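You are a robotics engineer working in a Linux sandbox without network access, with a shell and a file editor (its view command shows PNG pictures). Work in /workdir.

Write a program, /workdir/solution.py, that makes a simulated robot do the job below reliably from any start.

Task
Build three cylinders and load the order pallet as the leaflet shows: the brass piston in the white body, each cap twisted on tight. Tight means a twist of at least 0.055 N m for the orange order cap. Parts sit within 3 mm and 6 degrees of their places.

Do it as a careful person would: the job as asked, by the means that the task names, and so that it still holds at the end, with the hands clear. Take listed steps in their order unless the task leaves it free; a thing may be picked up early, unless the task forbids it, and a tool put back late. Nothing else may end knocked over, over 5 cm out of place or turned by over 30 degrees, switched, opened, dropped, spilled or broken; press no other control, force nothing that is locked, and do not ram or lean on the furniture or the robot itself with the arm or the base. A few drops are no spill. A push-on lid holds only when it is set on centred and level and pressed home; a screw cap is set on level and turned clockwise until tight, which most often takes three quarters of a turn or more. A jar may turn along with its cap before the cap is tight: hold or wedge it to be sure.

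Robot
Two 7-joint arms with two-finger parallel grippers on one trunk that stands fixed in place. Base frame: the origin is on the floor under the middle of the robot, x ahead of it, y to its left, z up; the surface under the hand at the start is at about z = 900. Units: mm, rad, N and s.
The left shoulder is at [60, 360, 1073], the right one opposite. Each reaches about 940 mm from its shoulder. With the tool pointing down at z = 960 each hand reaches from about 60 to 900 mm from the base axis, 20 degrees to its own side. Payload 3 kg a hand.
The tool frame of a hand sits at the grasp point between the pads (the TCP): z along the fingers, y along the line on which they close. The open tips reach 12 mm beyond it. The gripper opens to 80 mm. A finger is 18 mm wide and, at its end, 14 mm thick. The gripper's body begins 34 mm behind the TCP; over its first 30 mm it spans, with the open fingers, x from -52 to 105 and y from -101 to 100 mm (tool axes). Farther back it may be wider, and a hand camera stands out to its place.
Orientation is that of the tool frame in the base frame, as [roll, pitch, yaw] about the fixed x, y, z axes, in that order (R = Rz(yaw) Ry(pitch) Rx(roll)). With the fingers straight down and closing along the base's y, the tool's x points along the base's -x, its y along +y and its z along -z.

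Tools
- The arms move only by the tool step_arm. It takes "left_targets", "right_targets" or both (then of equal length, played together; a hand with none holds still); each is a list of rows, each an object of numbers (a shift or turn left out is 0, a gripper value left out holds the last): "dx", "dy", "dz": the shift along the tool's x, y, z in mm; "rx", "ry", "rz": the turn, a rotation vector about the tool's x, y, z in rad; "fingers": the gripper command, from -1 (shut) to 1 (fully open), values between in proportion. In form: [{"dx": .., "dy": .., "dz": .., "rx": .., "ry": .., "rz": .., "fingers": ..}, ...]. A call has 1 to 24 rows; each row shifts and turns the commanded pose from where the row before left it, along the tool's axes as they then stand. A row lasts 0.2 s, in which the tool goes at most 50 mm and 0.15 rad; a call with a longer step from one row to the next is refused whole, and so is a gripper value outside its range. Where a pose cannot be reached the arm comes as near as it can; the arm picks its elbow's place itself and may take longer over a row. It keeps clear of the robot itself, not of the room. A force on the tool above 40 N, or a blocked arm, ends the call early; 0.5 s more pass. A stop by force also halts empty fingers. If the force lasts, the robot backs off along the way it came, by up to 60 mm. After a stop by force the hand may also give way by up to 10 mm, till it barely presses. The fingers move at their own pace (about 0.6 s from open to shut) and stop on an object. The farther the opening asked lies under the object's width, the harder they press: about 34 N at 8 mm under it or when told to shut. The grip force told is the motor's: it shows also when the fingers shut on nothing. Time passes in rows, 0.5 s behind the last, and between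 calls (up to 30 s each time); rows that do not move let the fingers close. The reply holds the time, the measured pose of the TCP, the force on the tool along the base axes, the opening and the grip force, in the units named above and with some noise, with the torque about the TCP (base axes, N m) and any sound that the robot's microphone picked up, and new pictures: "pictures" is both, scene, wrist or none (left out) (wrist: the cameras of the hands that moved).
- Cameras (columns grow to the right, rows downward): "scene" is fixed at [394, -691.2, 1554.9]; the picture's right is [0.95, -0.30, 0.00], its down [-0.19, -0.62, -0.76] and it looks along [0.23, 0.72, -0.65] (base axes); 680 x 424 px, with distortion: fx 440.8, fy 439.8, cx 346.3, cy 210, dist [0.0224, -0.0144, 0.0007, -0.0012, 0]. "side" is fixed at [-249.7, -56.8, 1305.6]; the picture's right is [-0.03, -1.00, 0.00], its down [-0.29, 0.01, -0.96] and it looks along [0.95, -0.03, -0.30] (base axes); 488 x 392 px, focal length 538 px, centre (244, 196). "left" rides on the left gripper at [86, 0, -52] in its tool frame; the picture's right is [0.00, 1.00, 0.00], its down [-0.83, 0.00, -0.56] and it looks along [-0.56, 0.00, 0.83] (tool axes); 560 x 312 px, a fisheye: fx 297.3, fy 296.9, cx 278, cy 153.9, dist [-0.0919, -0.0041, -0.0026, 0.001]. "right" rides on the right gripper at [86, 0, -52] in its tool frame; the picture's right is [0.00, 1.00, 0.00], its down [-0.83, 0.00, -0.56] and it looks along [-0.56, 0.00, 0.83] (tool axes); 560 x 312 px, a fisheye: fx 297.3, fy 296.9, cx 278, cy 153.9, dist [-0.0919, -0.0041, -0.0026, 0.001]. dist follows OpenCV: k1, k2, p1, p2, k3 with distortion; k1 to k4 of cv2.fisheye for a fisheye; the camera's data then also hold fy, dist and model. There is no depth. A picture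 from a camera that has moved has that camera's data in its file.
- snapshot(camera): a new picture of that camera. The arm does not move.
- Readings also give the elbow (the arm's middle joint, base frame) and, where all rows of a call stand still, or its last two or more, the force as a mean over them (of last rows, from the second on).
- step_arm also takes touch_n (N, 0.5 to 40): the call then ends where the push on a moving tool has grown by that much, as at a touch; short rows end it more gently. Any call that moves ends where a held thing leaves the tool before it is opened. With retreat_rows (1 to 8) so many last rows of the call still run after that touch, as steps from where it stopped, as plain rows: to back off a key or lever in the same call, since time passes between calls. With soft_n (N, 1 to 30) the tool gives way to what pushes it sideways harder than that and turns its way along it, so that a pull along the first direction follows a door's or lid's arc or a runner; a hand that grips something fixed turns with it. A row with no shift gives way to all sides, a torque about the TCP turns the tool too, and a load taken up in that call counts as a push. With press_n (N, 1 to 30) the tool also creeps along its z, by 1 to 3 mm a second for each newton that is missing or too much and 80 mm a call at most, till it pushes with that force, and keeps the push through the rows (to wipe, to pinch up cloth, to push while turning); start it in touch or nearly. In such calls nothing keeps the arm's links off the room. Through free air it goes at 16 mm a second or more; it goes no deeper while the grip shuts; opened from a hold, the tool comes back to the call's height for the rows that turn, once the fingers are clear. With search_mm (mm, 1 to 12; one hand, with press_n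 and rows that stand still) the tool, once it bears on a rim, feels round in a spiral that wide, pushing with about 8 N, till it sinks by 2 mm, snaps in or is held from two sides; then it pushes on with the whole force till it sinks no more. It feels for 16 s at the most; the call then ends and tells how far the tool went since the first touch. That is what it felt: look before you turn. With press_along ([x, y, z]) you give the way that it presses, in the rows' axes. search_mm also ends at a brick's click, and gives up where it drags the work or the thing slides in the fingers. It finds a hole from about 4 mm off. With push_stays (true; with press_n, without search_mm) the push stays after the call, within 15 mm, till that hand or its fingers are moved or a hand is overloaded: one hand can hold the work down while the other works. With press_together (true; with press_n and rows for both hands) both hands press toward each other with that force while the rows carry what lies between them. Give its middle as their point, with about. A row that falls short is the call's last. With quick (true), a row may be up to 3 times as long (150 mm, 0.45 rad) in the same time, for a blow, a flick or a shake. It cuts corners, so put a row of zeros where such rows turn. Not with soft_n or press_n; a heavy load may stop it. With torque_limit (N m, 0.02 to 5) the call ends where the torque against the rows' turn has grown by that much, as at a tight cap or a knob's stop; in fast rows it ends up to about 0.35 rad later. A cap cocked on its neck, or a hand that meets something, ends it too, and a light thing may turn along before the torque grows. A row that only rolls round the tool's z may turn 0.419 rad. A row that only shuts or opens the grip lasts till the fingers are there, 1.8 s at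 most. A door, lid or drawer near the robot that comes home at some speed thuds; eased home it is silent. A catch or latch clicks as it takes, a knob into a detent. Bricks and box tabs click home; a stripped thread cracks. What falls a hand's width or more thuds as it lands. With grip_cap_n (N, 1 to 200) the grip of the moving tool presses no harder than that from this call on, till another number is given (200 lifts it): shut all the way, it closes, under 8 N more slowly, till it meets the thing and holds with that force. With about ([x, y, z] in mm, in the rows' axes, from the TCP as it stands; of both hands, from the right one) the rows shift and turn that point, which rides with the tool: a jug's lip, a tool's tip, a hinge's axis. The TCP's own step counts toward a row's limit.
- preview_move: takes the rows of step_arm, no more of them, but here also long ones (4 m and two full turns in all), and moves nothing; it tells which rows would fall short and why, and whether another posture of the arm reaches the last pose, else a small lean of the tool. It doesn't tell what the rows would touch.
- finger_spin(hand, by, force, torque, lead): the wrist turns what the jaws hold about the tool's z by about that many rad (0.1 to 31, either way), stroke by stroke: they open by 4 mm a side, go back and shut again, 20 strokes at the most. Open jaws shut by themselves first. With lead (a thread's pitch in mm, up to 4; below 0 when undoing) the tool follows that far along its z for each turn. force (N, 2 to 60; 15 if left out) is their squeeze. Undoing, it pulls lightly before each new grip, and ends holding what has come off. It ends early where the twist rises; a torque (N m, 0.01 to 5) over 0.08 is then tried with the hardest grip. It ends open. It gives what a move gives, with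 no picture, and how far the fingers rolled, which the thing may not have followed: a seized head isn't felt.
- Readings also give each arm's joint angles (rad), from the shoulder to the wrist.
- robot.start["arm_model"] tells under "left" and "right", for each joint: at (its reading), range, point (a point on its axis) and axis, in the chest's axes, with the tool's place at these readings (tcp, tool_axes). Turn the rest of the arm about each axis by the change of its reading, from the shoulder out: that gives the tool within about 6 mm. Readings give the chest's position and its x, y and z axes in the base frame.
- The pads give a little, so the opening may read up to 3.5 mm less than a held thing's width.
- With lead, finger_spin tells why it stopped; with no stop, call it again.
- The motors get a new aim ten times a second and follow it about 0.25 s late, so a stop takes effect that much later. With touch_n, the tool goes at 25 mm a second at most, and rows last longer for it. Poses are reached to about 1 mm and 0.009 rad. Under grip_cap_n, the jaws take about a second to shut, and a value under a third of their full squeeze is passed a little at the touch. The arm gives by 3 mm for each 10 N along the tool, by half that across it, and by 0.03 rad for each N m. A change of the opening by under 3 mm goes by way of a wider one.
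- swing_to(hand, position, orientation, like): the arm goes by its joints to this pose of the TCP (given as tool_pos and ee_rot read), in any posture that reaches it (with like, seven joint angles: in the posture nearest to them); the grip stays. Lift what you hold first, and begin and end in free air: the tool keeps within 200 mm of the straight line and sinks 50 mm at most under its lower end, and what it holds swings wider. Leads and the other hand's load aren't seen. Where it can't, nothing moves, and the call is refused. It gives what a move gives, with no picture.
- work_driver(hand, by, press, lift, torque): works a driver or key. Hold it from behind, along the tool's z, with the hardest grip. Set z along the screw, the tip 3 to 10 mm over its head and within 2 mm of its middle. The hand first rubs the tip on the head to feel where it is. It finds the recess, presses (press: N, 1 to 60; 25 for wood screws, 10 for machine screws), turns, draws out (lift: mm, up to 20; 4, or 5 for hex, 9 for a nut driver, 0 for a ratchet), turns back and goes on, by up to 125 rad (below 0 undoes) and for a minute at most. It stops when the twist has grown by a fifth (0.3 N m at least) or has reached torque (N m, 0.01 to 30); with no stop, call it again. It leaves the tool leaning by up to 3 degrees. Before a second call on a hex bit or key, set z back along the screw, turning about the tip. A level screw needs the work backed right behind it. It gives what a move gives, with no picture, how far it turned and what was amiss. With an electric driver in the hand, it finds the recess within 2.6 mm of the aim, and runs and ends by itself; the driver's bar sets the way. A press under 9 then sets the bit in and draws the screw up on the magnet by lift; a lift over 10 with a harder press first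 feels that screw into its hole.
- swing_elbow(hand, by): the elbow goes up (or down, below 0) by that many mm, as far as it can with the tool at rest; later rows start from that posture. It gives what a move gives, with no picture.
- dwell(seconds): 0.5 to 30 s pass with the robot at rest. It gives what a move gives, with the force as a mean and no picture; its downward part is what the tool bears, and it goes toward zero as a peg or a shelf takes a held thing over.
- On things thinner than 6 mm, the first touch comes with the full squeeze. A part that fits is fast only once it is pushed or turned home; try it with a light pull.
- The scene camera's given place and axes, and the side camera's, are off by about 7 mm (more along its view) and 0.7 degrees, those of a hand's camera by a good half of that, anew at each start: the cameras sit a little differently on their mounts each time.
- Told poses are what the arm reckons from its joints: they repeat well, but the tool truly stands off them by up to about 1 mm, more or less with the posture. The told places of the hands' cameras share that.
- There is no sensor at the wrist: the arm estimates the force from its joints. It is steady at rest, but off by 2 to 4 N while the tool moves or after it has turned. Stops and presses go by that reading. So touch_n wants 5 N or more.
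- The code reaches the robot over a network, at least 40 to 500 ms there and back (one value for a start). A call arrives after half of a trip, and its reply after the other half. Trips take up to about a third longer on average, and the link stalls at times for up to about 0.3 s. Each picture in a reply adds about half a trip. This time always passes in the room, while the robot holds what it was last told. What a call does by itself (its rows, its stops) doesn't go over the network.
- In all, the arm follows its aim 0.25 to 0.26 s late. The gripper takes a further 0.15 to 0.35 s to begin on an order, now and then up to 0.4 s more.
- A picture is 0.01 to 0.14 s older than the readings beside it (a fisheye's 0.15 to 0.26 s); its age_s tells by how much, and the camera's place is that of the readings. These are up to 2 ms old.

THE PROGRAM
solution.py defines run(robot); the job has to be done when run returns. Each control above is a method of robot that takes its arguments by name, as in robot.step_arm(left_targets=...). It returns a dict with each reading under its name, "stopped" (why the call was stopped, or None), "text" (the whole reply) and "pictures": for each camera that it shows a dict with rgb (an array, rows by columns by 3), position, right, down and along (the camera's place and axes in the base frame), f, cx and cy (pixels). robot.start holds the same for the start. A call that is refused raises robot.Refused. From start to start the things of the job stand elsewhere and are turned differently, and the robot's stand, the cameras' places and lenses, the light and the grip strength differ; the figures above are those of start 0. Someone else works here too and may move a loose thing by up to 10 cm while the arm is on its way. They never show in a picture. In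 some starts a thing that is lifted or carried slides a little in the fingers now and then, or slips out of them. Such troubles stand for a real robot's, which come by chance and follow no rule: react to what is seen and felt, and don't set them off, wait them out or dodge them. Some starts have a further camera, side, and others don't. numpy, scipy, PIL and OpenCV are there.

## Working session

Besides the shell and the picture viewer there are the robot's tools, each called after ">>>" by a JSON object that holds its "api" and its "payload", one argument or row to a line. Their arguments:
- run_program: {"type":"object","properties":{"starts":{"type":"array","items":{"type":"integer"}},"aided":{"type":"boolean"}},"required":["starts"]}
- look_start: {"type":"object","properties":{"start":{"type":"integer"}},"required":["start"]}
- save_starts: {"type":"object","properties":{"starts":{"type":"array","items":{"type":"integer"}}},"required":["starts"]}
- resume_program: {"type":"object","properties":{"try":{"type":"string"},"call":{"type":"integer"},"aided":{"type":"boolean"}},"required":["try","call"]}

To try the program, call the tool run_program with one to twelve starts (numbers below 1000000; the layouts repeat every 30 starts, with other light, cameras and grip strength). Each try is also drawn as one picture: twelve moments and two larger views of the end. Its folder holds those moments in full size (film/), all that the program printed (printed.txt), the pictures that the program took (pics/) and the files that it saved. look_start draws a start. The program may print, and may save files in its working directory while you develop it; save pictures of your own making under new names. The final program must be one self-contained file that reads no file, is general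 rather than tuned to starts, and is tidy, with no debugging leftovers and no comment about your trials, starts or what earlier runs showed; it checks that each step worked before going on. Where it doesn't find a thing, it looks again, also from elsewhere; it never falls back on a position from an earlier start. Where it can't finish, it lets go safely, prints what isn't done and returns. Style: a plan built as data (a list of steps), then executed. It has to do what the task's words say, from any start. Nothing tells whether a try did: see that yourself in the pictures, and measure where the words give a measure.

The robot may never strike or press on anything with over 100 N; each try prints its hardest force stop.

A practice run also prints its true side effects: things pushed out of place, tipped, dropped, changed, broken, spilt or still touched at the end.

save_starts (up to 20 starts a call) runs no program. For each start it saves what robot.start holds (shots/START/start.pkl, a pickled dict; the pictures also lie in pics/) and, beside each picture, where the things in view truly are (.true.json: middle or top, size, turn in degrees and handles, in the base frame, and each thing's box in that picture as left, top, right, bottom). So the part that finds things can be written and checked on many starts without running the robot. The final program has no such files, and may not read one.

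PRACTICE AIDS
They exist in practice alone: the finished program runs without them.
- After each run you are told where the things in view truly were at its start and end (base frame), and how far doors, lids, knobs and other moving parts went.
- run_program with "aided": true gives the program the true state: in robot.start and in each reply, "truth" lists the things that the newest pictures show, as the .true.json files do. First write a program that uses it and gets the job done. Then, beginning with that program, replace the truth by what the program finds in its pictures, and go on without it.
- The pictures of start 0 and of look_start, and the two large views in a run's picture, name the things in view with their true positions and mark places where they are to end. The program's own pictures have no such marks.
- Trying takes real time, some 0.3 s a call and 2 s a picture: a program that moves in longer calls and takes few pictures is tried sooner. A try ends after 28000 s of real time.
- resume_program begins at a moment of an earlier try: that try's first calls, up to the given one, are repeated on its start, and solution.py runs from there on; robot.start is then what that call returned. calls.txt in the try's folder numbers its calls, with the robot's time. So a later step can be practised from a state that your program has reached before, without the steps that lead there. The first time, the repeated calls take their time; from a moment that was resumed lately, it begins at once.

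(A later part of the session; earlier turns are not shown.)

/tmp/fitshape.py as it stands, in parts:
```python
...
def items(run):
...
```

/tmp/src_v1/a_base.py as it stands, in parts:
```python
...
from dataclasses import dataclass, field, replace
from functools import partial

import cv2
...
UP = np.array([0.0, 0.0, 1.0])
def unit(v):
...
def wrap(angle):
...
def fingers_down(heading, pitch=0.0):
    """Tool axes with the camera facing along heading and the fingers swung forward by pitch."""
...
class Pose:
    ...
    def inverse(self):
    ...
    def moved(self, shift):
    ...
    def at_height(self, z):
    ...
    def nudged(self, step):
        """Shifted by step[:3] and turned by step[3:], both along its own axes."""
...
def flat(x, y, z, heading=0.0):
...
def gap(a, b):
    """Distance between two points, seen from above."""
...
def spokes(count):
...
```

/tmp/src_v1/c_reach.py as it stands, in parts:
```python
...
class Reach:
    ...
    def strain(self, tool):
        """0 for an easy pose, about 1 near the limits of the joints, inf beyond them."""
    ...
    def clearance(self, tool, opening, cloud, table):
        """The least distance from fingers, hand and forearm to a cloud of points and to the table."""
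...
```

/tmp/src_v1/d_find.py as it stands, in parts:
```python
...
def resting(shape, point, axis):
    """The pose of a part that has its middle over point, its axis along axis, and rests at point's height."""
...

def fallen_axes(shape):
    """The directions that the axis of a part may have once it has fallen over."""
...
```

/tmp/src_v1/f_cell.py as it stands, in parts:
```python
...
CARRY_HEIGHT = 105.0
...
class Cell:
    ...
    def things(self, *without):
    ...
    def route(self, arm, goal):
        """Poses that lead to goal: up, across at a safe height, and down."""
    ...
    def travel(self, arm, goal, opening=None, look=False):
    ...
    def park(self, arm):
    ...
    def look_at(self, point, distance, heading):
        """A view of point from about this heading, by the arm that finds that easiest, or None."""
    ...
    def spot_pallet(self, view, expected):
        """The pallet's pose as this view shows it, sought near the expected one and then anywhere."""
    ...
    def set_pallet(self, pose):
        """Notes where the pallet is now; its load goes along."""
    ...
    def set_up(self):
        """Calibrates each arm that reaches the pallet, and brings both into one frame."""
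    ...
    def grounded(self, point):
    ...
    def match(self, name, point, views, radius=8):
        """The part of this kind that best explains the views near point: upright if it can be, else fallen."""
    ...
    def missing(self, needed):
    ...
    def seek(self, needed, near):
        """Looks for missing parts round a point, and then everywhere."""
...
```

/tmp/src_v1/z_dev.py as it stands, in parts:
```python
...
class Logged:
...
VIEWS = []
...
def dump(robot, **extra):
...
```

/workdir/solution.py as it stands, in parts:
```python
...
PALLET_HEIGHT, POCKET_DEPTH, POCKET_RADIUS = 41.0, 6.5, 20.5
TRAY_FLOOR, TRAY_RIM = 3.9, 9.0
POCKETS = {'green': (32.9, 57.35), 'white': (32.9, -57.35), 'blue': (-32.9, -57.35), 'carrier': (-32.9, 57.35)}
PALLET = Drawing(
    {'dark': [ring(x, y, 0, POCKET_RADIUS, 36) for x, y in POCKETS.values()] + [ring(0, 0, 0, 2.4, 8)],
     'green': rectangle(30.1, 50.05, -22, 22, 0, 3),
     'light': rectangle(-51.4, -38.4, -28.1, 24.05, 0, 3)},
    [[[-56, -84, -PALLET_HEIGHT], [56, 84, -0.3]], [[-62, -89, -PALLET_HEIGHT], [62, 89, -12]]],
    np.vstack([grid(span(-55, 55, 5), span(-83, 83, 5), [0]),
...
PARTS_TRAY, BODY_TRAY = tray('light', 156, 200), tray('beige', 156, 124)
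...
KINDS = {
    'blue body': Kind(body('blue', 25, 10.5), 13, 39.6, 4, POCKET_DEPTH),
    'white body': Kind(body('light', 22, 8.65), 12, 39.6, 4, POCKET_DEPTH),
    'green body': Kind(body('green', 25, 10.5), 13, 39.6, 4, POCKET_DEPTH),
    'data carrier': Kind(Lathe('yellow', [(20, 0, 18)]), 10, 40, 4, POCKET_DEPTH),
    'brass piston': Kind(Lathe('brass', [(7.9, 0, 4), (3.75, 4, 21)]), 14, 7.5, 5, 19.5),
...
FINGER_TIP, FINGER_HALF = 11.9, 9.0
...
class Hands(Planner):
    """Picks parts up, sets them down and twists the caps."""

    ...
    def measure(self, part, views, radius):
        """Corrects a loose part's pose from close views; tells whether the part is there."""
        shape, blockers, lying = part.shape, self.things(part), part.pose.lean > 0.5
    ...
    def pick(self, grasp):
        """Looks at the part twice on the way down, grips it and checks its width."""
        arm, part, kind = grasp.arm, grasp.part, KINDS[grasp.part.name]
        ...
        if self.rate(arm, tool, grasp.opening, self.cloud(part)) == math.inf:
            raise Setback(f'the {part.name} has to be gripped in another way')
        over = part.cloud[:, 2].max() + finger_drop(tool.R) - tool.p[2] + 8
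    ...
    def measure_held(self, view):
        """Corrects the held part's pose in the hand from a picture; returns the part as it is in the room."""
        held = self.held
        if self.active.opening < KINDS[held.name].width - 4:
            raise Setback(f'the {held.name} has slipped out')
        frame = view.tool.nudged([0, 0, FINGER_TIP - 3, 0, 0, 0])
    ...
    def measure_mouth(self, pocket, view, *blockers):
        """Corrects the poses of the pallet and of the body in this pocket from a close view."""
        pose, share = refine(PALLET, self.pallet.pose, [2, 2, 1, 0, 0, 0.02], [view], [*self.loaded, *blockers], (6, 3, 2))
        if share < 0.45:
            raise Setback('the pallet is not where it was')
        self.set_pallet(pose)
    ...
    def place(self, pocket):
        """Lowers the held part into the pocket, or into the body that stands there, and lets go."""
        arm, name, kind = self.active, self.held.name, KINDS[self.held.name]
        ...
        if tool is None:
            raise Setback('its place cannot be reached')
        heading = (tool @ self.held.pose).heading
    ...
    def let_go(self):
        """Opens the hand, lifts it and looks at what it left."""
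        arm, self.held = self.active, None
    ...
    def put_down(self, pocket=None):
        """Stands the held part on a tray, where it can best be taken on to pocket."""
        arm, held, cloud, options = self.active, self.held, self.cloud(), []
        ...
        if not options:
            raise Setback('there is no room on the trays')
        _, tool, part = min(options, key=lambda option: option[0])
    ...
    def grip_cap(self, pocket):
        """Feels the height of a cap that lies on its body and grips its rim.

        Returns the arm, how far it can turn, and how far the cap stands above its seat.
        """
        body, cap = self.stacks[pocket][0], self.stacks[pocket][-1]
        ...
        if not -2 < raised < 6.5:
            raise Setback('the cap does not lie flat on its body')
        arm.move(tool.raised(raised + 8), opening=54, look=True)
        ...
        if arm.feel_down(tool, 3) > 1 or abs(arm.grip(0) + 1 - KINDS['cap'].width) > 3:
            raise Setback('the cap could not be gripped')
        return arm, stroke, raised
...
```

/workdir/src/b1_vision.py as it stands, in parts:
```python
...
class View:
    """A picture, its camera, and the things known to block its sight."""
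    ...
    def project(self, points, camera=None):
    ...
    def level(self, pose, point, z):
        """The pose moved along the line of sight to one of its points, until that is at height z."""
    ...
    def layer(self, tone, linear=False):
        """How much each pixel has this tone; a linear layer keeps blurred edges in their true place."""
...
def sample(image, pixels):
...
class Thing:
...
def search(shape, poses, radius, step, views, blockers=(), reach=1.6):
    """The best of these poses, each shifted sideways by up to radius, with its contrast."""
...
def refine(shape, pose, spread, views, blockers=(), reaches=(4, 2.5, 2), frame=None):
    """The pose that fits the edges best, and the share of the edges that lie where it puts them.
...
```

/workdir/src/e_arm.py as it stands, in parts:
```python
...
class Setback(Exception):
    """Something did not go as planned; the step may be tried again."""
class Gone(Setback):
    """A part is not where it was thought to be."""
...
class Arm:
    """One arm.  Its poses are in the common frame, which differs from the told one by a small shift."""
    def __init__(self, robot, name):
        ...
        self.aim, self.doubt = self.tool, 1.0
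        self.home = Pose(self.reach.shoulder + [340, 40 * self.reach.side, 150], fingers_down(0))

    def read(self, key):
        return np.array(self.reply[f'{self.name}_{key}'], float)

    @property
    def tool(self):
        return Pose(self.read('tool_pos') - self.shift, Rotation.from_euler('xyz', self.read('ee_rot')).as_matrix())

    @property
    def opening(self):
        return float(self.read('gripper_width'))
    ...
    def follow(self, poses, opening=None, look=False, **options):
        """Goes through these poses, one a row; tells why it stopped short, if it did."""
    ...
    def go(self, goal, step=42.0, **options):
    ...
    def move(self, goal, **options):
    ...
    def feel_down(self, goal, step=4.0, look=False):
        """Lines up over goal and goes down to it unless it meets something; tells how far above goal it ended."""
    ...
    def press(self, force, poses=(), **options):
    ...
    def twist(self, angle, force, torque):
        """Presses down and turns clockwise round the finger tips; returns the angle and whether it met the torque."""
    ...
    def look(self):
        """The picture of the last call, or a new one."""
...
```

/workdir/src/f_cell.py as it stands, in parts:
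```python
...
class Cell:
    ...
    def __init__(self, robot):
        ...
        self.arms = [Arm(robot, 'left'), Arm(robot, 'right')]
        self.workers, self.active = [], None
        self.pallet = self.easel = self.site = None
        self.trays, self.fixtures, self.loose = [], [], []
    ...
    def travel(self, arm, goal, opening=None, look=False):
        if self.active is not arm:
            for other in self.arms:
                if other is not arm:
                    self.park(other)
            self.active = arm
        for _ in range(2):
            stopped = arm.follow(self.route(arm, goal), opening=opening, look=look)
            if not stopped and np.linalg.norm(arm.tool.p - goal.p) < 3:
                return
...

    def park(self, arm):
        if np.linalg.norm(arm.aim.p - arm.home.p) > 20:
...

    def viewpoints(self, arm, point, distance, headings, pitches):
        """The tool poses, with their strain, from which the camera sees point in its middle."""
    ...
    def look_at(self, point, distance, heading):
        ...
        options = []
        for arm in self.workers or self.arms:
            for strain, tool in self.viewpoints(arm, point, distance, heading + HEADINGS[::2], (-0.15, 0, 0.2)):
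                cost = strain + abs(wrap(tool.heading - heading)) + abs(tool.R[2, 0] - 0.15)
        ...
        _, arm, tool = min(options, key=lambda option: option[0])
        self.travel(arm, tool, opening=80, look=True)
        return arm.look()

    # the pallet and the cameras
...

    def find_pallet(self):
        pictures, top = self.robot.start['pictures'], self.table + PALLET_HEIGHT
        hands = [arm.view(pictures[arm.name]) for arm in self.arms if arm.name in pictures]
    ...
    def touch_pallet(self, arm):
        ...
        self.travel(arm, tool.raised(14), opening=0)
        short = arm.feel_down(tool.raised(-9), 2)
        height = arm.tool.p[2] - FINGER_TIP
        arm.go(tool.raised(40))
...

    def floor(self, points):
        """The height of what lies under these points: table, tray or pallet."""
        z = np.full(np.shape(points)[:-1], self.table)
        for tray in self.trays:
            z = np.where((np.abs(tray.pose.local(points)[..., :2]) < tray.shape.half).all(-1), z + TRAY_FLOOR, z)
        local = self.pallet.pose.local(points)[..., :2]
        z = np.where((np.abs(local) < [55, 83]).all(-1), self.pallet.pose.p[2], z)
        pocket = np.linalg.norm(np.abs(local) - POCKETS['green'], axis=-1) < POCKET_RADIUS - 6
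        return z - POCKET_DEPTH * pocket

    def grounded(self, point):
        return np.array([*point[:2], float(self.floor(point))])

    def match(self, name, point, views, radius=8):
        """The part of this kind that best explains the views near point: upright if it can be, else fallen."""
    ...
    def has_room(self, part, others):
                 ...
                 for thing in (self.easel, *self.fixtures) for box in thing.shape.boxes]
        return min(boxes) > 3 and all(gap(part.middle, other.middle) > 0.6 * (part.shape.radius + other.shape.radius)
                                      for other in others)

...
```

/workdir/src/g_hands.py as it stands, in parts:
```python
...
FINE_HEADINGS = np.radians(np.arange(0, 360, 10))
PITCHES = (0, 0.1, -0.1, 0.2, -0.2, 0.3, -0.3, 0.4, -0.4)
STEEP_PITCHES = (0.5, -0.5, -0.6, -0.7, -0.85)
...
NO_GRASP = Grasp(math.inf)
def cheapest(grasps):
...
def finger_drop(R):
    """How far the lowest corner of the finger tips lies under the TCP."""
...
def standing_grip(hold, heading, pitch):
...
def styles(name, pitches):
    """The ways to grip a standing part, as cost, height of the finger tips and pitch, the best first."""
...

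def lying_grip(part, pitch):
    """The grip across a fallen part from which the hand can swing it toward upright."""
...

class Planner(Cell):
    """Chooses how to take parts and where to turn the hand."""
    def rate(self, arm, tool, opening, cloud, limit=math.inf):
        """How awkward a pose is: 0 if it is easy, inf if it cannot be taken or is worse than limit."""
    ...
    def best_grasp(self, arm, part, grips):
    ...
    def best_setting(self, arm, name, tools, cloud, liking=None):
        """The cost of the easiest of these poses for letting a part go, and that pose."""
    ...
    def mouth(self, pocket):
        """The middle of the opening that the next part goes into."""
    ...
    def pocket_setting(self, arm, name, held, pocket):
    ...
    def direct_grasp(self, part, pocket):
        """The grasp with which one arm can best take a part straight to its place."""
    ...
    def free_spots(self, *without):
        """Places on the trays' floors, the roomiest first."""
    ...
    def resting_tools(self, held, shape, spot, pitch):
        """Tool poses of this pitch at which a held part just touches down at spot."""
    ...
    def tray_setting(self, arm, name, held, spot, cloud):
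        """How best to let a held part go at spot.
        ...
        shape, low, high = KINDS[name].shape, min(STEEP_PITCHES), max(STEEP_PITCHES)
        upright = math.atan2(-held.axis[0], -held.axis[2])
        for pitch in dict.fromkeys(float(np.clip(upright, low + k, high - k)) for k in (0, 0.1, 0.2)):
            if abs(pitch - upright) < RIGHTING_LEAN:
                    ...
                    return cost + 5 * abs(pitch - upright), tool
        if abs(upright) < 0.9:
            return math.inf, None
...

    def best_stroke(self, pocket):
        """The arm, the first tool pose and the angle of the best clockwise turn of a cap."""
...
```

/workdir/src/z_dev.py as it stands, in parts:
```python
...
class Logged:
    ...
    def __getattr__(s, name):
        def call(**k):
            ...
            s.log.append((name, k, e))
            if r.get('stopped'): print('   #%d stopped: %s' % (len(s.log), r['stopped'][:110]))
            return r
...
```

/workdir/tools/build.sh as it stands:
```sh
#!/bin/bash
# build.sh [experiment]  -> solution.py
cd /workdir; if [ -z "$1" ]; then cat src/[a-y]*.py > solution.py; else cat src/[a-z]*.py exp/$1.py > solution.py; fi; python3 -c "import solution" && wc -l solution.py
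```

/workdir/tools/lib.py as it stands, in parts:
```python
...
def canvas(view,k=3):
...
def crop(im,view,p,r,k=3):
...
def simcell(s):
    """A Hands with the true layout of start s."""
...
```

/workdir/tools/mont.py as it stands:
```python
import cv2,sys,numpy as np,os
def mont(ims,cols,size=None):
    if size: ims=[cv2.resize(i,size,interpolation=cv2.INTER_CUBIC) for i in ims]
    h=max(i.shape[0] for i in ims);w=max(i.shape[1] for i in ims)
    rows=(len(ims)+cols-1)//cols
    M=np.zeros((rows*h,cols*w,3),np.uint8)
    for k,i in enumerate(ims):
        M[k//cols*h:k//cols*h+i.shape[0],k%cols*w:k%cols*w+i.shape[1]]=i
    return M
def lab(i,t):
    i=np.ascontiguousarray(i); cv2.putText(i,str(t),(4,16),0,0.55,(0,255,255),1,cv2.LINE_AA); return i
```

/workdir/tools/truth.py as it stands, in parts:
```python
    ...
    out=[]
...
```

```bash
cd /workdir; cat > /tmp/ed.py <<'E'
def sub(f,a,b,n=1):
    f='/workdir/src/'+f
    s=open(f).read(); assert s.count(a)>=1,(f,a); open(f,'w').write(s.replace(a,b) if n==0 else s.replace(a,b,n))
def between(f,a,b,new):
    f='/workdir/src/'+f
    s=open(f).read(); i=s.index(a); j=s.index(b,i) if b else len(s); open(f,'w').write(s[:i]+new+s[j:])
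E
cp /tmp/ed.py tools/ed.py; git mv 2>/dev/null; mv src/g_hands.py src/g1_plan.py; python3 - <<'E'
exec(open('/workdir/tools/ed.py').read())
f='g1_plan.py'
between(f,'def lying_grip(','class Planner','''def lying_grip(part, way, pitch):
    """The grip across a lying part, with the camera facing along its axis (way 1) or against it (way -1)."""
    axis, floor = way * part.pose.axis, part.cloud[:, 2].min()
    R = fingers_down(math.atan2(axis[1], axis[0]), pitch)
    point = part.pose(UP * KINDS[part.name].lying_hold)
    beyond = np.clip((point[2] - floor - 0.8 - FINGER_HALF * abs(R[2, 0])) / -R[2, 2], 0, 5)
    return part.pose.inverse() @ Pose(point - (FINGER_TIP - beyond) * R[:, 2], R)


def grip_families(part, hold, pitch):
    """Lists of grips on a part; within each list the part sits in the hand in the same way."""
    if abs(part.pose.axis[2]) < 0.7:
        return [[lying_grip(part, way, pitch)] for way in (1, -1)]
    foot = Pose(np.zeros(3)).nudged([0, 0, part.shape.height, math.pi, 0, 0] if part.fallen else np.zeros(6))
    return [[foot @ standing_grip(hold, heading, pitch) for heading in FINE_HEADINGS]]


''')
sub(f,'''        upright = math.atan2(-held.axis[0], -held.axis[2])
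''','''        axis = -held.axis if name == 'spring' and held.axis[2] > 0 else held.axis
        upright = math.atan2(-axis[0], -axis[2])
''')
between(f,'        if abs(upright) < 0.9:','    def best_stroke','''        lying = upright - math.copysign(math.pi / 2 + droop(shape), upright)
        if not low - 0.3 < lying < high + 0.3:
            return math.inf, None
        inward = unit((arm.reach.shoulder - spot) * [1, 1, 0])
        return self.best_setting(arm, name, self.resting_tools(held, shape, spot, np.clip(lying, low, high)), cloud,
                                 lambda tool: 14 - 2 * (tool @ held).axis @ inward)

    def relay_grasp(self, part):
        """The grasp with which a part can best be taken to a tray, and stood up there if it has fallen."""
        best, spots, cloud = NO_GRASP, self.free_spots(part)[:8], self.cloud(part)
        for _, hold, pitch in styles(part.name, PITCHES + STEEP_PITCHES):
            for arm, grips in product(self.arms, grip_families(part, hold, pitch)):
                grasp = self.best_grasp(arm, part, grips) if abs(pitch) < best.cost else NO_GRASP
                if grasp.cost + abs(pitch) < best.cost:
                    costs = [self.tray_setting(arm, part.name, grasp.grip.inverse(), spot, cloud)[0] for spot in spots]
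                    grasp.cost += abs(pitch) + min(costs, default=math.inf)
                    best = cheapest([best, grasp])
        return best

''')
sub('a_base.py','from functools import partial\n','from itertools import product\n')
sub('b1_vision.py','''    @property
    def middle(self):''','''    @property
    def fallen(self):
        return self.pose.lean > 0.5

    @property
    def middle(self):''')
between('d_find.py','def fallen_axes',None,'''def droop(shape):
    """How far the axis of a lying part dips toward its narrow top."""
    (wide, _, shoulder), (narrow, _, top) = shape.stack[0], shape.stack[-1]
    return math.atan2(max(0, wide - narrow), top - shoulder)


def fallen_axes(shape):
    """The directions that the axis of a part may have once it has fallen over."""
    lying = list(spokes(12) * math.cos(droop(shape)) - UP * math.sin(droop(shape)))
    return [-UP] if shape.stack[0][0] < shape.radius else lying
''')
f='f_cell.py'
sub(f,'''        self.workers, self.active = [], None
''','''        self.workers, self.active = [], None  # the arms with calibrated cameras, and the one that moved last
        self.held = None  # the part in the active hand, with its pose in the tool frame
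''')
between(f,'        if self.active is not arm:\n            for other','        for _ in range(2):','''        for other in self.arms:
            if other is not arm:
                self.park(other, wide=gap(goal.p, other.home.p) < 350 or other.parked_wide)
        self.active, arm.parked_wide = arm, False
''')
between(f,'    def park(self, arm):','    def viewpoints','''    def park(self, arm, wide=False):
        """Takes an arm out of the way: to its home, or farther out to its side."""
        goal, arm.parked_wide = arm.home.moved(np.array([-90, 240 * arm.reach.side, 0]) * wide), wide
        if np.linalg.norm(arm.aim.p - goal.p) > 20:
            arm.follow(self.route(arm, goal))

''')
sub('e_arm.py','''fingers_down(0))
''','''fingers_down(0))
        self.parked_wide = False
''')
sub(f,'''        for arm in self.workers or self.arms:
            for strain, tool''','''        for arm in [self.active] if self.held else self.workers or self.arms:
            for strain, tool''')
sub(f,'''        self.travel(arm, tool, opening=80, look=True)
        return arm.look()
''','''        self.travel(arm, tool, opening=None if self.held else 80, look=True)
        return arm.look()
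''')
sub(f,'''    def find_pallet(self):
        pictures''','''    def recheck_pallet(self):
        """Looks whether the pallet is still where it was, and follows it if it has been moved."""
        known = self.pallet.pose
        for distance, heading in ((290, 0), (400, 0.8), (400, -0.8)):
            view = self.look_at(known.p, distance, known.heading + heading)
            pose = view and self.spot_pallet(view, known)
            if pose:
                return self.set_pallet(view.level(pose, np.zeros(3), known.p[2]))
        raise Setback('the pallet was not found')

    def find_pallet(self):
        pictures''')
sub(f,'''        short = arm.feel_down(tool.raised(-9), 2)
''','''        for _ in range(2):
            short = arm.feel_down(tool.raised(-9), 2)
''')
between(f,'    def floor(self, points):','    def grounded','''    def floor(self, points):
        """The height of what lies under these points: table, tray, pallet or its load."""
        z = np.full(np.shape(points)[:-1], self.table)
        for tray in self.trays:
            z = np.where((np.abs(tray.pose.local(points)[..., :2]) < tray.shape.half).all(-1), z + TRAY_FLOOR, z)
        local = self.pallet.pose.local(points)[..., :2]
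        z = np.where((np.abs(local) < [55, 83]).all(-1), self.pallet.pose.p[2], z)
        z = z - POCKET_DEPTH * (np.linalg.norm(np.abs(local) - POCKETS['green'], axis=-1) < POCKET_RADIUS - 6)
        for part in self.loaded:
            over = np.linalg.norm(part.pose.local(points)[..., :2], axis=-1) < part.shape.radius
            z = np.maximum(z, over * (part.pose.p[2] + part.shape.height))
        return z

''')
sub(f,'''        return min(boxes) > 3 and all(gap(part.middle, other.middle) > 0.6 * (part.shape.radius + other.shape.radius)
                                      for other in others)''','''        return min(boxes) > 3 and all(
            math.dist(part.middle, other.middle) > 0.6 * (part.shape.radius + other.shape.radius) for other in others)''')
E
cat > src/g2_hands.py <<'E'


# ---------------------------------------------------------------- handling the parts

HIGH_LOOK = 75.0
CAP_LEAN = 0.15  # of a cap that rests on a tray's rim
CAP_FLANGE, CAP_GRIP = 4.3, 3.0
PECKS = [(0, 0), (0, 0), (0.8, 0), (-0.8, 0)]  # where to try a hole, in the tool's axes
# A cap locks a tenth of a turn after it has dropped between the lugs; then the body slips in its pocket.
# The twist asked for is far enough over the 0.055 N m of a tight cap to allow for the noise of its reading.
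RIDING_PRESS, LOCKING_PRESS = 12, 22
LOCKING_TURN, LAST_PULL = 0.5, 0.25
TIGHT_READING, SAFE_TWIST = 0.10, 0.30


class Hands(Planner):
    """Picks parts up, sets them down and twists the caps."""

    def rests(self, part, point):
        """The poses in which a part may rest at point: as it was seen, and a cap also leaning on a tray's rim."""
        if part.name != 'cap' or part.fallen:
            return [resting(part.shape, self.grounded(point), part.pose.axis)]
        poses = [resting(part.shape, self.grounded(point), UP)]
        for tray in self.trays:
            local = tray.pose.local(point)
            beyond = np.abs(local[:2]) - tray.shape.half
            k = beyond.argmax()
            if -24 < beyond[k] < 22:
                away = tray.pose.R[:, k] * np.sign(local[k] * beyond[k])
                poses.append(resting(part.shape, self.grounded(point), unit(UP + CAP_LEAN * away)))
        return poses

    def measure(self, part, views, radius):
        """Corrects a loose part's pose from close views; tells whether the part is there."""
        shape, blockers, middle = part.shape, self.things(part), UP * part.shape.height / 2
        score, pose = search(shape, [part.pose], radius, 1, views, blockers, 2.5)
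        fits = []
        for rest in self.rests(part, pose(middle)):
            pose, share = refine(shape, rest, [3, 3, 1, 0, 0, 0.2 * part.fallen], views, blockers, (5, 3, 2), Pose(rest(middle)))
            fits.append((share, views[-1].level(pose, middle, rest(middle)[2])))
        share, pose = max(fits, key=lambda fit: fit[0])
        part.fits = [round(float(f[0]), 2) for f in fits]
        if score < 0.3 or share < 0.3:
            return False
        part.pose, part.score = pose, share
        return True

    def check(self, part, arm, views, radius):
        """Makes sure that a part is where it was seen.  Only a calibrated camera may correct its pose."""
        if arm in self.workers:
            there = self.measure(part, views, radius)
        else:
            there = search(part.shape, [part.pose], 12, 1, views[-1:], self.things(part), 2.5)[0] > 0.3
        if not there:
            raise Gone(part)

    def pick(self, grasp):
        """Looks at the part twice on the way down, grips it and checks its width."""
        arm, part, kind = grasp.arm, grasp.part, KINDS[grasp.part.name]
        self.travel(arm, (part.pose @ grasp.grip).raised(HIGH_LOOK), opening=grasp.opening + 20, look=True)
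        views = [arm.look()]
        self.check(part, arm, views, 7)
        tool = part.pose @ grasp.grip
        if self.rate(arm, tool, grasp.opening, self.cloud(part)) > grasp.cost + 5:
            raise Setback(f'the {part.name} has to be gripped in another way')
        over = part.cloud[:, 2].max() + finger_drop(tool.R) - tool.p[2] + 8
        arm.move(tool.raised(over + 8), opening=grasp.opening, look=True)
        views.append(arm.look())
        self.check(part, arm, views, 2)
        tool = part.pose @ grasp.grip
        arm.move(tool.raised(over))
        if arm.feel_down(tool) > 2.5:
            raise Gone(part)
        held = Thing(part.shape, arm.tool.inverse() @ part.pose, part.name)
        if abs(arm.grip(0) + 1 - kind.width) > 3:
            arm.grip(grasp.opening)
            raise Gone(part)
        self.loose.remove(part)
        self.held = held

    def holds(self):
        return self.held is not None and self.active.opening > KINDS[self.held.name].width - 4

    def measure_held(self, view):
        """Corrects the held part's pose in the hand from a picture; returns the part as it is in the room.

        One picture tells a direction well and a distance badly, so the foot keeps its known height.
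        """
        held = self.held
        if not self.holds():
            raise Setback(f'the {held.name} has slipped out')
        known, frame = view.tool @ held.pose, view.tool.nudged([0, 0, FINGER_TIP - 3, 0, 0, 0])
        pose, held.score = refine(held.shape, known, [2, 1.5, 2, 0.005, 0.02, 0], [view], (), (6, 3, 2), frame)
        held.free = view.tool.inverse() @ pose
        if held.score > 0.3:
            held.pose = view.tool.inverse() @ view.level(pose, np.zeros(3), known.p[2])
        return Thing(held.shape, view.tool @ held.pose)

    def measure_mouth(self, pocket, view, *blockers):
        """Corrects the poses of the pallet and of the body in this pocket from a close view."""
        known, place = self.pallet.pose, np.array([*POCKETS[pocket], 0])
        pose, share = refine(PALLET, known, [2, 2, 2, 0, 0, 0.02], [view], [*self.loaded, *blockers], (6, 3, 2))
        if share < 0.45:
            raise Setback('the pallet is not where it was')
        self.set_pallet(view.level(pose, place, known.p[2]))
        self.pallet.score, self.pallet.free = share, pose.p[2] - known.p[2]
        if self.stacks[pocket]:
            body, *inside = self.stacks[pocket]
            others = [part for part in self.loaded if part is not body and (part not in inside or part.name == 'cap')]
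            seat = self.pallet.pose @ flat(*POCKETS[pocket], -POCKET_DEPTH)
            pose, body.score = refine(body.shape, seat, [1, 1, 1, 0, 0, 0], [view], [self.pallet, *others, *blockers])
            body.pose = view.level(pose, UP * body.shape.height, seat.p[2] + body.shape.height)

    def sight(self, pocket):
        """Measures the held part and its place in one picture, so that the camera's errors cancel."""
        view = self.active.look()
        self.measure_mouth(pocket, view, self.measure_held(view))
        return view

    def place(self, pocket):
        """Lowers the held part into the pocket, or into the body that stands there, and lets go."""
        arm, held, kind = self.active, self.held, KINDS[self.held.name]
        _, tool = self.pocket_setting(arm, held.name, held.pose, pocket)
        if tool is None:
            raise Setback('its place cannot be reached')
        heading = (tool @ held.pose).heading

        def over(height):
            return flat(*self.mouth(pocket), heading).raised(height) @ held.pose.inverse()

        self.travel(arm, over(24), look=True)
        self.sight(pocket)
        deepest = min(kind.sink + 1.5, over(0).p[2] - finger_drop(tool.R) - self.mouth(pocket)[2] - 1)
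        for x, y in PECKS:
            arm.feel_down(over(8), look=True)
            view = self.sight(pocket)
            aside = tool.R @ [x, y, 0] * [1, 1, 0]
            arm.feel_down(over(2).moved(aside), 2)
            depth = deepest - arm.feel_down(over(-deepest).moved(aside), 2)
            if depth > min(kind.entered, deepest - 1):
                break
            if depth > -8:
                part = view.tool @ held.pose
                held.pose = view.tool.inverse() @ view.level(part, np.zeros(3), part.p[2] + depth - 0.5 * bool(self.stacks[pocket]))
            if held.name == 'cap' and abs(depth - 0.5) < 0.7:
                break
        else:
            arm.press(8, search_mm=3)
        return self.let_go()

    def let_go(self):
        """Opens the hand, lifts it and looks at what it left."""
        arm, self.held = self.active, None
        arm.grip(arm.opening + 10)
        arm.move(arm.tool.raised(50), look=True)
        return arm.look()

    def put_down(self, pocket=None):
        """Stands the held part on a tray, where it can best be taken on to pocket."""
        arm, held, cloud, options = self.active, self.held, self.cloud(), []
        for spot in self.free_spots():
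            cost, tool = self.tray_setting(arm, held.name, held.pose, spot, cloud)
            if tool is not None:
                part = Thing(held.shape, Pose(spot), held.name)
                options.append((cost + (min(self.direct_grasp(part, pocket).cost, 20) if pocket else 0), tool, part))
            if options and options[-1][0] < 1.5 or len(options) > 8 and min(o[0] for o in options) < 20:
                break
        if not options:
            raise Setback('there is no room on the trays')
        _, tool, part = min(options, key=lambda option: option[0])
        self.travel(arm, tool.raised(14))
        arm.feel_down(tool.raised(-0.3), 2)
        view = self.let_go()
        if arm in self.workers:
            part = self.match(part.name, part.pose.p, [view], 12)
        self.loose.append(part)

    def seated(self, name, pocket):
        return Thing(KINDS[name].shape, Pose(self.mouth(pocket) - UP * KINDS[name].sink), name)

    def evidence(self, part, pocket, view):
        """How surely a view shows this part in its place, from 0 to 1."""
        blockers = [self.pallet, *(other for other in self.loaded if other is not part)]
        if part.name == 'spring':
            return 1
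        if 'piston' in part.name:
            tops = part.pose(spokes(8) * 2 + UP * part.shape.height)
            return sample(view.layer(part.shape.tone), view.project(tops)[None]).mean()
        poses = [part.pose, part.pose.raised(CAP_FLANGE)] if part.name == 'cap' else [part.pose]
        return search(part.shape, poses, 2, 0.5, [view], blockers)[0]

    def confirm(self, name, pocket, view=None):
        """Looks, from other sides too if need be, whether the part is in its place, and notes it there if so."""
        for heading in (None, 0, 0.9, -0.9):
            if heading is not None:
                view = self.look_at(self.mouth(pocket), 170, self.pallet.pose.heading + heading)
            if view is not None:
                self.measure_mouth(pocket, view, self.seated(name, pocket))
                part = self.seated(name, pocket)
                if self.evidence(part, pocket, view) > 0.45:
                    self.stacks[pocket].append(part)
                    return True
        return False

    def grip_cap(self, pocket):
        """Feels the height of a cap that lies on its body and grips its rim.

        Returns the arm, how far it can turn, and how far the cap stands above its seat.
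        """
        body, cap = self.stacks[pocket][0], self.stacks[pocket][-1]
        arm, tool, stroke = self.best_stroke(pocket)
        grip = Pose(cap.pose.p).inverse() @ tool
        self.travel(arm, tool.raised(40), opening=60, look=True)
        self.measure_mouth(pocket, arm.look())
        cap.pose = self.seated('cap', pocket).pose
        top = cap.pose.p[2] + cap.shape.height
        tool = (cap.pose @ grip).at_height(top + finger_drop(tool.R))
        arm.move(tool.raised(12), opening=0)
        raised = arm.feel_down(tool.raised(-6), 2) - 6
        if not -2.5 < raised < 6.5:
            raise Setback('the cap does not lie flat on its body')
        arm.move(tool.raised(raised + 8), opening=54, look=True)
        view, lying = arm.look(), cap.pose.raised(raised)
        pose, cap.score = refine(cap.shape, lying, [1, 1, 1, 0, 0, 0], [view], [body])
        pose = view.level(pose, UP * cap.shape.height, top + raised)
        tool = (pose @ grip).at_height(top + raised - CAP_GRIP - FINGER_TIP * tool.R[2, 2])
        if arm.feel_down(tool, 3) > 1.2 or abs(arm.grip(0) + 1 - KINDS['cap'].width) > 3:
            raise Setback('the cap could not be gripped')
        return arm, stroke, raised

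    def tighten(self, pocket, press):
        """One clockwise stroke on a cap: till it drops between the lugs, then till it is tight; tells whether it is.

        The hand presses down, which wedges the body in its pocket.
        """
        arm, stroke, raised = self.grip_cap(pocket)
        seat, turned, tight = arm.tool.p[2] - raised * (raised > 2), 0.0, False
        while arm.tool.p[2] > seat + 2 and stroke > 0.3:
            stroke -= arm.twist(0.3, RIDING_PRESS, SAFE_TWIST)[0]
        while abs(arm.tool.p[2] - seat) < 2 and not tight and stroke - turned > LAST_PULL + 0.15:
            angle, stiff = arm.twist(min(1.15, stroke - turned - LAST_PULL), press, TIGHT_READING)
            turned += angle
            tight = stiff and turned > LOCKING_TURN
        if tight:
            arm.twist(LAST_PULL, press, SAFE_TWIST)
        arm.press(1)
        tight = tight and abs(arm.tool.p[2] - seat) < 2
        self.let_go()
        return tight
E
cat > src/h_job.py <<'E'


# ---------------------------------------------------------------- the job

@dataclass(frozen=True)
class Step:
    action: str
    part: str
    pocket: str = ''

    def __str__(self):
        return f'{self.action} the {self.part}' + (f' ({self.pocket} pocket)' if self.pocket else '')


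CYLINDERS = {'blue': 'red piston', 'white': 'brass piston', 'green': 'red piston'}
PLAN = [
    Step('find', 'pallet'),
    Step('calibrate', 'cameras'),
    Step('survey', 'table'),
    *(Step('load', f'{colour} body', colour) for colour in CYLINDERS),
    *(Step('load', piston, colour) for colour, piston in CYLINDERS.items()),
    *(Step('load', 'spring', colour) for colour in CYLINDERS),
    *(Step(action, 'cap', colour) for colour in CYLINDERS for action in ('load', 'tighten')),
    Step('load', 'data carrier', 'carrier'),
]
NEEDED = Counter(step.part for step in PLAN if step.action == 'load')
ATTEMPTS = 8


class Job:
    """Carries out the plan.  Each action tells whether its step is done, or raises a Setback."""

    def __init__(self, robot):
        self.cell = Hands(robot)

    def find(self, step, attempt):
        self.cell.find_pallet()
        return True

    def calibrate(self, step, attempt):
        self.cell.set_up()
        return True

    def survey(self, step, attempt):
        self.cell.survey(NEEDED)
        return True

    def load(self, step, attempt):
        cell = self.cell
        if attempt and cell.missing(NEEDED)[step.part] and cell.confirm(step.part, step.pocket):
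            return True
        parts = [part for part in cell.loose if part.name == step.part]
        direct = cheapest([NO_GRASP, *(cell.direct_grasp(part, step.pocket) for part in parts)])
        relay = cheapest([NO_GRASP, *(cell.relay_grasp(part) for part in parts if direct.cost > 6)])
        if relay.cost + 2 < direct.cost:
            cell.pick(relay)
            cell.put_down(step.pocket)
            return False
        if direct is NO_GRASP:
            cell.survey(NEEDED)
            raise Setback(f'no {step.part} is in sight and in reach')
        cell.pick(direct)
        if not cell.confirm(step.part, step.pocket, cell.place(step.pocket)):
            raise Setback(f'the {step.part} is not in its place')
        return True

    def tighten(self, step, attempt):
        return self.cell.tighten(step.pocket, min(25, LOCKING_PRESS + attempt))

    def free_hand(self):
        """Sets down what the hand holds, or else just opens it, and lifts it clear."""
        cell, arm = self.cell, self.cell.active
        if cell.holds():
            cell.put_down()
        elif arm is not None:
            cell.held = None
            arm.grip(arm.opening + 10)
            arm.go(arm.tool.at_height(max(arm.tool.p[2], cell.table + CARRY_HEIGHT)))

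    def recover(self, setback):
        """Gets the hand empty and clear, and finds again what was lost."""
        cell = self.cell
        near = cell.active.tool.p if cell.active else None
        if isinstance(setback, Gone):
            near = setback.part.pose.p
            cell.loose.remove(setback.part)
        self.free_hand()
        if cell.fixtures:
            cell.recheck_pallet()
            if cell.missing(NEEDED):
                cell.seek(NEEDED, near)

    def persist(self, step):
        """Tries a step until it has worked; tells whether it did."""
        setback = None
        for attempt in range(ATTEMPTS):
            try:
                if setback is not None:
                    self.recover(setback)
                setback = None
                if getattr(self, step.action)(step, attempt):
                    return True
            except Setback as trouble:
                setback = trouble
                print(f'setback, {step}: {setback}')
        return False

    def carry_out(self):
        """Goes through the plan; a step is left out if one that it builds on has failed."""
        undone = []
        for step in PLAN:
            if any(other.pocket in ('', step.pocket) for other in undone) or not self.persist(step):
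                undone.append(step)
        for arm in self.cell.arms:
            self.cell.park(arm)
        print('not done: ' + '; '.join(map(str, undone)) if undone else 'done')


def run(robot):
    Job(robot).carry_out()
E
cat > exp/full.py <<'E'
def _truth(robot):
    T=robot.last.get('truth') or []; return (T['things'] if isinstance(T,dict) else T)
def _near(robot,p,r=25):
    return ' | '.join('%s %s y%d t%d z%s'%(t['name'].split()[0],[int(v) for v in t['centre'][:2]],t['yaw'],t['tilt'],[int(v) for v in t['foot_top_z']]) for t in _truth(robot) if t['size'][0]<45 and gap(t['centre'],p)<r)
def trace(cls,name,after=None,before=None):
    f=getattr(cls,name)
    def g(s,*a,**k):
        R=s.robot
        if before: print('#%d t%.0f %s>'%(len(R.log),R.last['clock'],name),before(s,*a,**k))
        try: r=f(s,*a,**k)
        except Setback as e:
            print('#%d   %s raised %s'%(len(R.log),name,str(e)[:80])); raise
        if after: print('#%d   %s:'%(len(R.log),name),after(s,r,*a,**k))
        return r
    setattr(cls,name,g)
STATE=[]
def _snap(s,tag,v,**k):
    P=lambda t:(t.name,t.pose.p,t.pose.R)
    STATE.append(dict(tag=tag,v=v,pallet=P(s.pallet),stacks={a:[P(t) for t in b] for a,b in s.stacks.items()},loose=[P(t) for t in s.loose],held=s.held and P(s.held),easel=P(s.easel),fixtures=[(t.shape is PARTS_TRAY,t.shape is BODY_TRAY,t.pose.p,t.pose.R) for t in s.fixtures],table=s.table,**k)); return ''
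def _tl(s,t): return 'h%d p%.2f'%(math.degrees(wrap(t.heading-s.site.heading)),-t.R[2,0])
def _held(s): return 'held %s ax %s sh%.2f'%(s.held.pose.p,s.held.pose.axis[:2]*57.3,s.held.score)
def _pl(s,L): return [(p.name,round(float(p.score),2),*map(int,s.site.local(p.middle)[:2]))+(('L%d'%math.degrees(p.pose.lean),) if p.fallen else ()) for p in L]
trace(Cell,'set_up',lambda s,r:[(a.name,a.mount[:3],np.degrees(a.mount[3:]),a.shift) for a in s.workers]+[s.pallet.pose.p])
trace(Cell,'survey',lambda s,r,n:str(_pl(s,s.loose))+' missing %s'%dict(s.missing(n))+_snap(s,'survey',len(VIEWS)))
trace(Cell,'seek',lambda s,r,*a:str(_pl(s,s.loose[-1:]))+_snap(s,'seek',len(VIEWS)))
trace(Hands,'pick',lambda s,r,g:'w%.1f '%g.arm.opening+_held(s),lambda s,g:'%s %s at %s cost %.1f %s open %.0f'%(g.arm.name,g.part.name,s.site.local(g.part.pose.p),g.cost,_tl(s,g.part.pose@g.grip),g.opening))
trace(Hands,'measure',lambda s,r,p,v,rad:'v%d %s %s lean %.0f %s  T %s'%(v[-1].index,r,p.pose.p,math.degrees(p.pose.lean),getattr(p,'fits',''),_near(s.robot,p.pose.p))+_snap(s,'measure',v[-1].index,part=(p.name,p.pose.p,p.pose.R)))
trace(Hands,'measure_held',lambda s,r,v:'v%d '%v.index+_held(s)+' free %s w%.1f'%(s.held.free.p,s.active.opening))
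trace(Hands,'measure_mouth',lambda s,r,k,v,*b:'v%d pallet %s %.2f sh%.2f dz%.1f'%(v.index,s.pallet.pose.p,math.degrees(s.pallet.pose.heading),s.pallet.score,s.pallet.free)+(' body %s sh%.2f'%(s.pallet.pose.local(s.stacks[k][0].pose.p)[:2]-POCKETS[k],s.stacks[k][0].score) if s.stacks[k] else '')+' '+_tl(s,v.tool)+_snap(s,'mouth',v.index,pocket=k))
trace(Hands,'place',lambda s,r,k:'v%d T %s'%(r.index,_near(s.robot,s.mouth(k))))
trace(Hands,'evidence',lambda s,r,p,k,v:'v%d %s %.2f'%(v.index,p.name,r)+_snap(s,'evidence',v.index,pocket=k,name=p.name))
trace(Hands,'put_down',lambda s,r,*a:'%s'%_pl(s,s.loose[-1:]))
trace(Hands,'grip_cap',lambda s,r,k:'%s stroke %.1f raised %.1f w%.1f %s z %.1f'%(r[0].name,r[1],r[2],r[0].opening,_tl(s,r[0].tool),r[0].tool.p[2]))
trace(Hands,'tighten',lambda s,r,k,p:'%s T %s'%(r,_near(s.robot,s.mouth(k))))
trace(Arm,'feel_down',lambda s,r,g,*a,**k:'short %.1f err %s F %s'%(r,(s.tool.R.T@(s.tool([0,0,24])-g([0,0,24])))[:2],s.read('contact_force')))
trace(Arm,'twist',lambda s,r,a,p,t:'%.2f/%.2f %s press %d z %.1f F %s'%(r[0],a,r[1],p,s.tool.p[2],s.read('contact_force')))
_rows=Arm.rows
def rows(s,r,**k):
    x=_rows(s,r,**k)
    if 'search_mm' in k: print('#%d   SEARCH'%len(s.robot.log),[l[:70] for l in s.reply['text'].split('\n') if not l.startswith(('left','right','chest','clock'))])
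    if k.get('press_n')==1: print('#%d   eased z %.1f F %s'%(len(s.robot.log),s.tool.p[2],s.read('contact_force')))
    return x
Arm.rows=rows
def run(robot):
    import traceback
    robot=Logged(robot); job=Job(robot)
    try: job.carry_out()
    except Exception: print(traceback.format_exc())
    print('END t',robot.last['clock'],len(robot.log))
    c=job.cell
    dump(robot,site=c.site and (c.site.p,c.site.R),state=STATE)
E
sed -i "s/if r.get('stopped'): print/if r.get('stopped') and 'changed by as much' not in r['stopped'] and 'torque grew' not in r['stopped']: print/" src/z_dev.py
tools/build.sh full; python3 -m pyflakes solution.py 2>&1 | head
cat > /tmp/p1.py <<'E'
exec(open('/workdir/tools/lib.py').read())
for s in map(int,sys.argv[1:]):
    c=simcell(s); c.active=c.workers[0]; out=[]; t0=time.time()
    for st in PLAN[3:]:
        if st.action=='tighten':
            a,tool,k=c.best_stroke(st.pocket); 
            if k<1.9 or abs(tool.R[2,0])>.01: out.append(f'tw {st.pocket} {a.name[0]} {k:.1f} p{-tool.R[2,0]:.1f}')
            continue
        if st.action!='load': continue
        parts=[p for p in c.loose if p.name==st.part]; kind=KINDS[st.part]
        if parts:
            g=min((c.direct_grasp(p,st.pocket) for p in parts),key=lambda g:g.cost)
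            if g.cost>6:
                r=min((c.relay_grasp(p) for p in parts),key=lambda g:g.cost)
                out.append(f'{st.part} {[c.site.local(p.pose.p)[:2].round() for p in parts]} direct {g.cost:.1f} RELAY {r.cost:.1f}'+(f' {r.arm.name[0]} p{-(r.part.pose@r.grip).R[2,0]:.1f}' if r.arm else ' NONE'))
                if r.cost+2<g.cost: g=r
            elif g.cost>3: out.append(f'{st.part} {g.cost:.1f} p{-g.grip.R[2,0]:.1f}')
            c.loose.remove(g.part or parts[0]); c.active=g.arm or c.active
        else: out.append(st.part+' unseen')
        c.stacks[st.pocket].append(c.seated(st.part,st.pocket))
    print(s,'%.0fs'%(time.time()-t0),out,flush=True)
E
export OMP_NUM_THREADS=1; (python3 /tmp/p1.py 2 16 19 27 7 20 > /tmp/o1 2>&1 &) ; python3 /tmp/p1.py 25 26 28 0 3 8; sleep 20; cat /tmp/o1
```

```text
1839 solution.py
python3.13: No module named pyflakes
25 35s ['blue body 3.4 p-0.4', 'data carrier [array([ 33., 343.])] direct inf RELAY 2.1 l p-0.6']
26 54s ['white body [array([ 71., 298.])] direct inf RELAY 1.8 l p-0.6', 'cap 3.7 p-0.0', 'cap 4.0 p-0.0']
28 63s ['blue body [array([ 63., 325.])] direct inf RELAY 1.1 l p-0.6', 'cap 3.7 p-0.0']
0 56s ['cap 3.8 p-0.0']
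3 20s ['cap 3.2 p-0.0', 'cap 3.3 p0.1', 'cap 3.8 p-0.0']
8 30s []
2 21s ['red piston 3.4 p-0.4', 'spring [array([-95., -83.])] direct inf RELAY 3.1 r p0.1', 'tw blue l 1.9 p-0.1', 'cap [array([ -36., -140.])] direct 15.2 RELAY 3.5 l p-0.8']
16 22s ['red piston 3.2 p0.2', 'spring [array([ 106., -130.])] direct inf RELAY inf NONE', 'cap 3.8 p-0.0', 'cap 3.8 p-0.0']
19 81s ['spring 4.4 p-0.0', 'cap 3.7 p-0.0']
27 33s ['spring 3.6 p-0.0', 'cap 3.8 p-0.0']
7 9s ['data carrier [array([ 95., 305.])] direct inf RELAY 2.4 l p-0.6']
20 26s ['green body [array([176., 257.])] direct 8.2 RELAY 2.8 l p-0.8', 'cap 3.7 p-0.0']
```

```bash
cd /workdir; python3 - <<'E'
exec(open('/workdir/tools/lib.py').read())
print([t for t in things(16) if t['tilt']>45])
st=start(16); t=[t for t in things(16) if t['tilt']>45][0]; ims=[]
for c in st['pictures']:
    v=View(st['pictures'][c]); im=canvas(v,6); ims.append(lab(crop(im,v,t['centre'],220,6),c))
cv2.imwrite('/tmp/a.png',mont(ims,4))
c=simcell(16); c.active=c.workers[0]
for k in ('blue','white','green'): c.stacks[k].append(c.seated(k+' body',k))
part=[p for p in c.loose if p.fallen][0]; cloud=c.cloud(part); mid=part.middle
print(c.site.local(mid),c.site.local(c.easel.pose.p),[c.site.local(t.pose.p) for t in c.trays])
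for a in range(0,180,15):
    part.pose=resting(part.shape,np.array([*mid[:2],900]),spokes(24)[a//15]); res=[]
    for way in (1,-1):
        for pitch in PITCHES+STEEP_PITCHES:
            t=part.pose@lying_grip(part,way,pitch); arm=c.arms[0]
            res.append((round(float(arm.reach.clearance(t,20.5,cloud,900)),1),round(float(arm.reach.strain(t)),1),way,pitch))
    print(a,sorted(res,reverse=True)[:3])
E
```

```text
[{'name': 'black order spring', 'centre': [520.0, 240.0, 908.0], 'size': [15.0, 15.0, 14.0], 'yaw': -91.0, 'tilt': 90, 'foot_top_z': [897.0, 918.0], 'box': [125, 164, 134, 176]}]
[ 112.   -126.      4.25] [139.5  40.    0. ] [array([  10., -206.,    0.]), array([ 10., 168.,   0.])]
0 [(11.0, 0.5, 1, 0.1), (6.4, inf, 1, 0.3), (6.4, inf, -1, -0.5)]
15 [(4.6, 0.4, 1, 0.1), (2.9, 0.8, 1, 0.2), (0.3, inf, 1, 0.3)]
30 [(-5.2, 0.0, -1, 0.1), (-7.6, 0.1, 1, 0), (-9.8, 0.4, 1, 0.1)]
45 [(-5.0, 0.0, -1, -0.85), (-8.5, 0.0, -1, -0.7), (-9.1, 0.1, -1, -0.6)]
60 [(-1.9, 0.0, -1, -0.6), (-1.9, 0.0, -1, -0.7), (-2.5, 0.0, -1, -0.85)]
75 [(-5.0, 0.0, -1, -0.85), (-9.1, 0.0, -1, -0.7), (-13.2, 0.0, -1, -0.6)]
90 [(-15.5, 0.0, -1, -0.85), (-18.0, 0.9, 1, 0), (-18.0, 0.1, -1, 0)]
105 [(-18.2, inf, 1, 0.1), (-18.2, 0.0, -1, -0.1), (-19.0, 0.0, 1, -0.85)]
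120 [(-15.4, 0.4, 1, -0.7), (-16.0, 0.6, 1, -0.6), (-16.1, 0.0, 1, -0.85)]
135 [(-7.9, inf, 1, -0.4), (-8.0, inf, 1, -0.5), (-9.8, inf, 1, -0.3)]
150 [(-1.9, inf, 1, -0.4), (-2.2, inf, 1, -0.3), (-6.5, 0.5, -1, 0.1)]
165 [(4.2, 0.5, -1, 0.1), (3.5, inf, 1, -0.4), (1.5, inf, 1, -0.5)]
```

View /tmp/a.png

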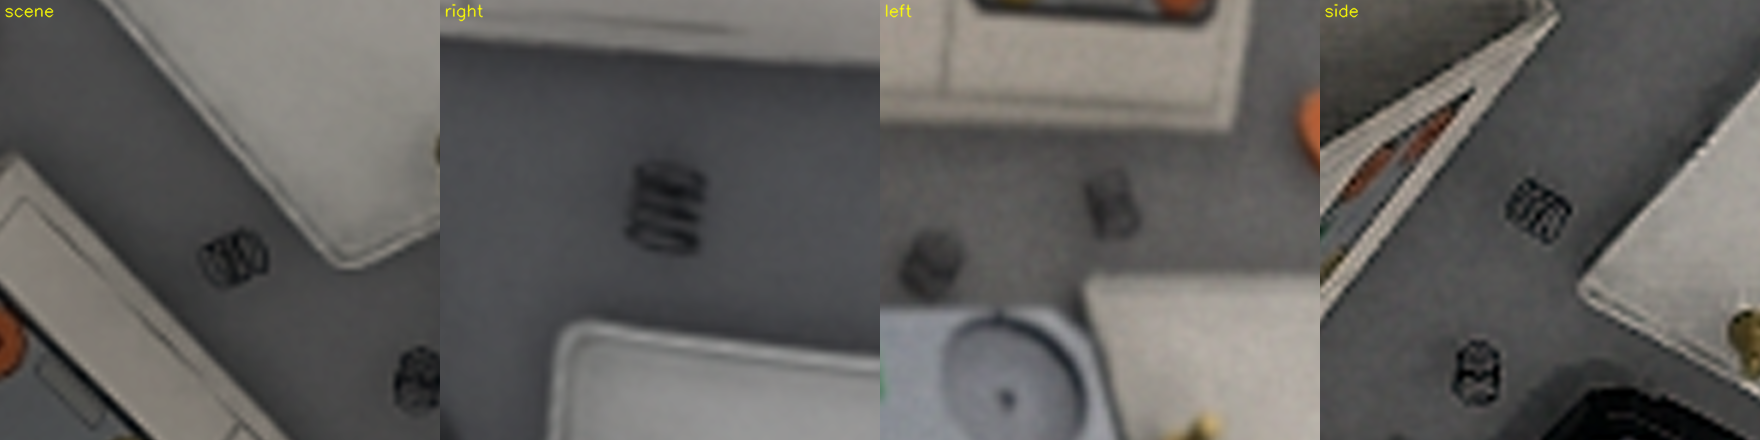

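```bash
cd /workdir
tools/build.sh full
```

```text
1839 solution.py
```

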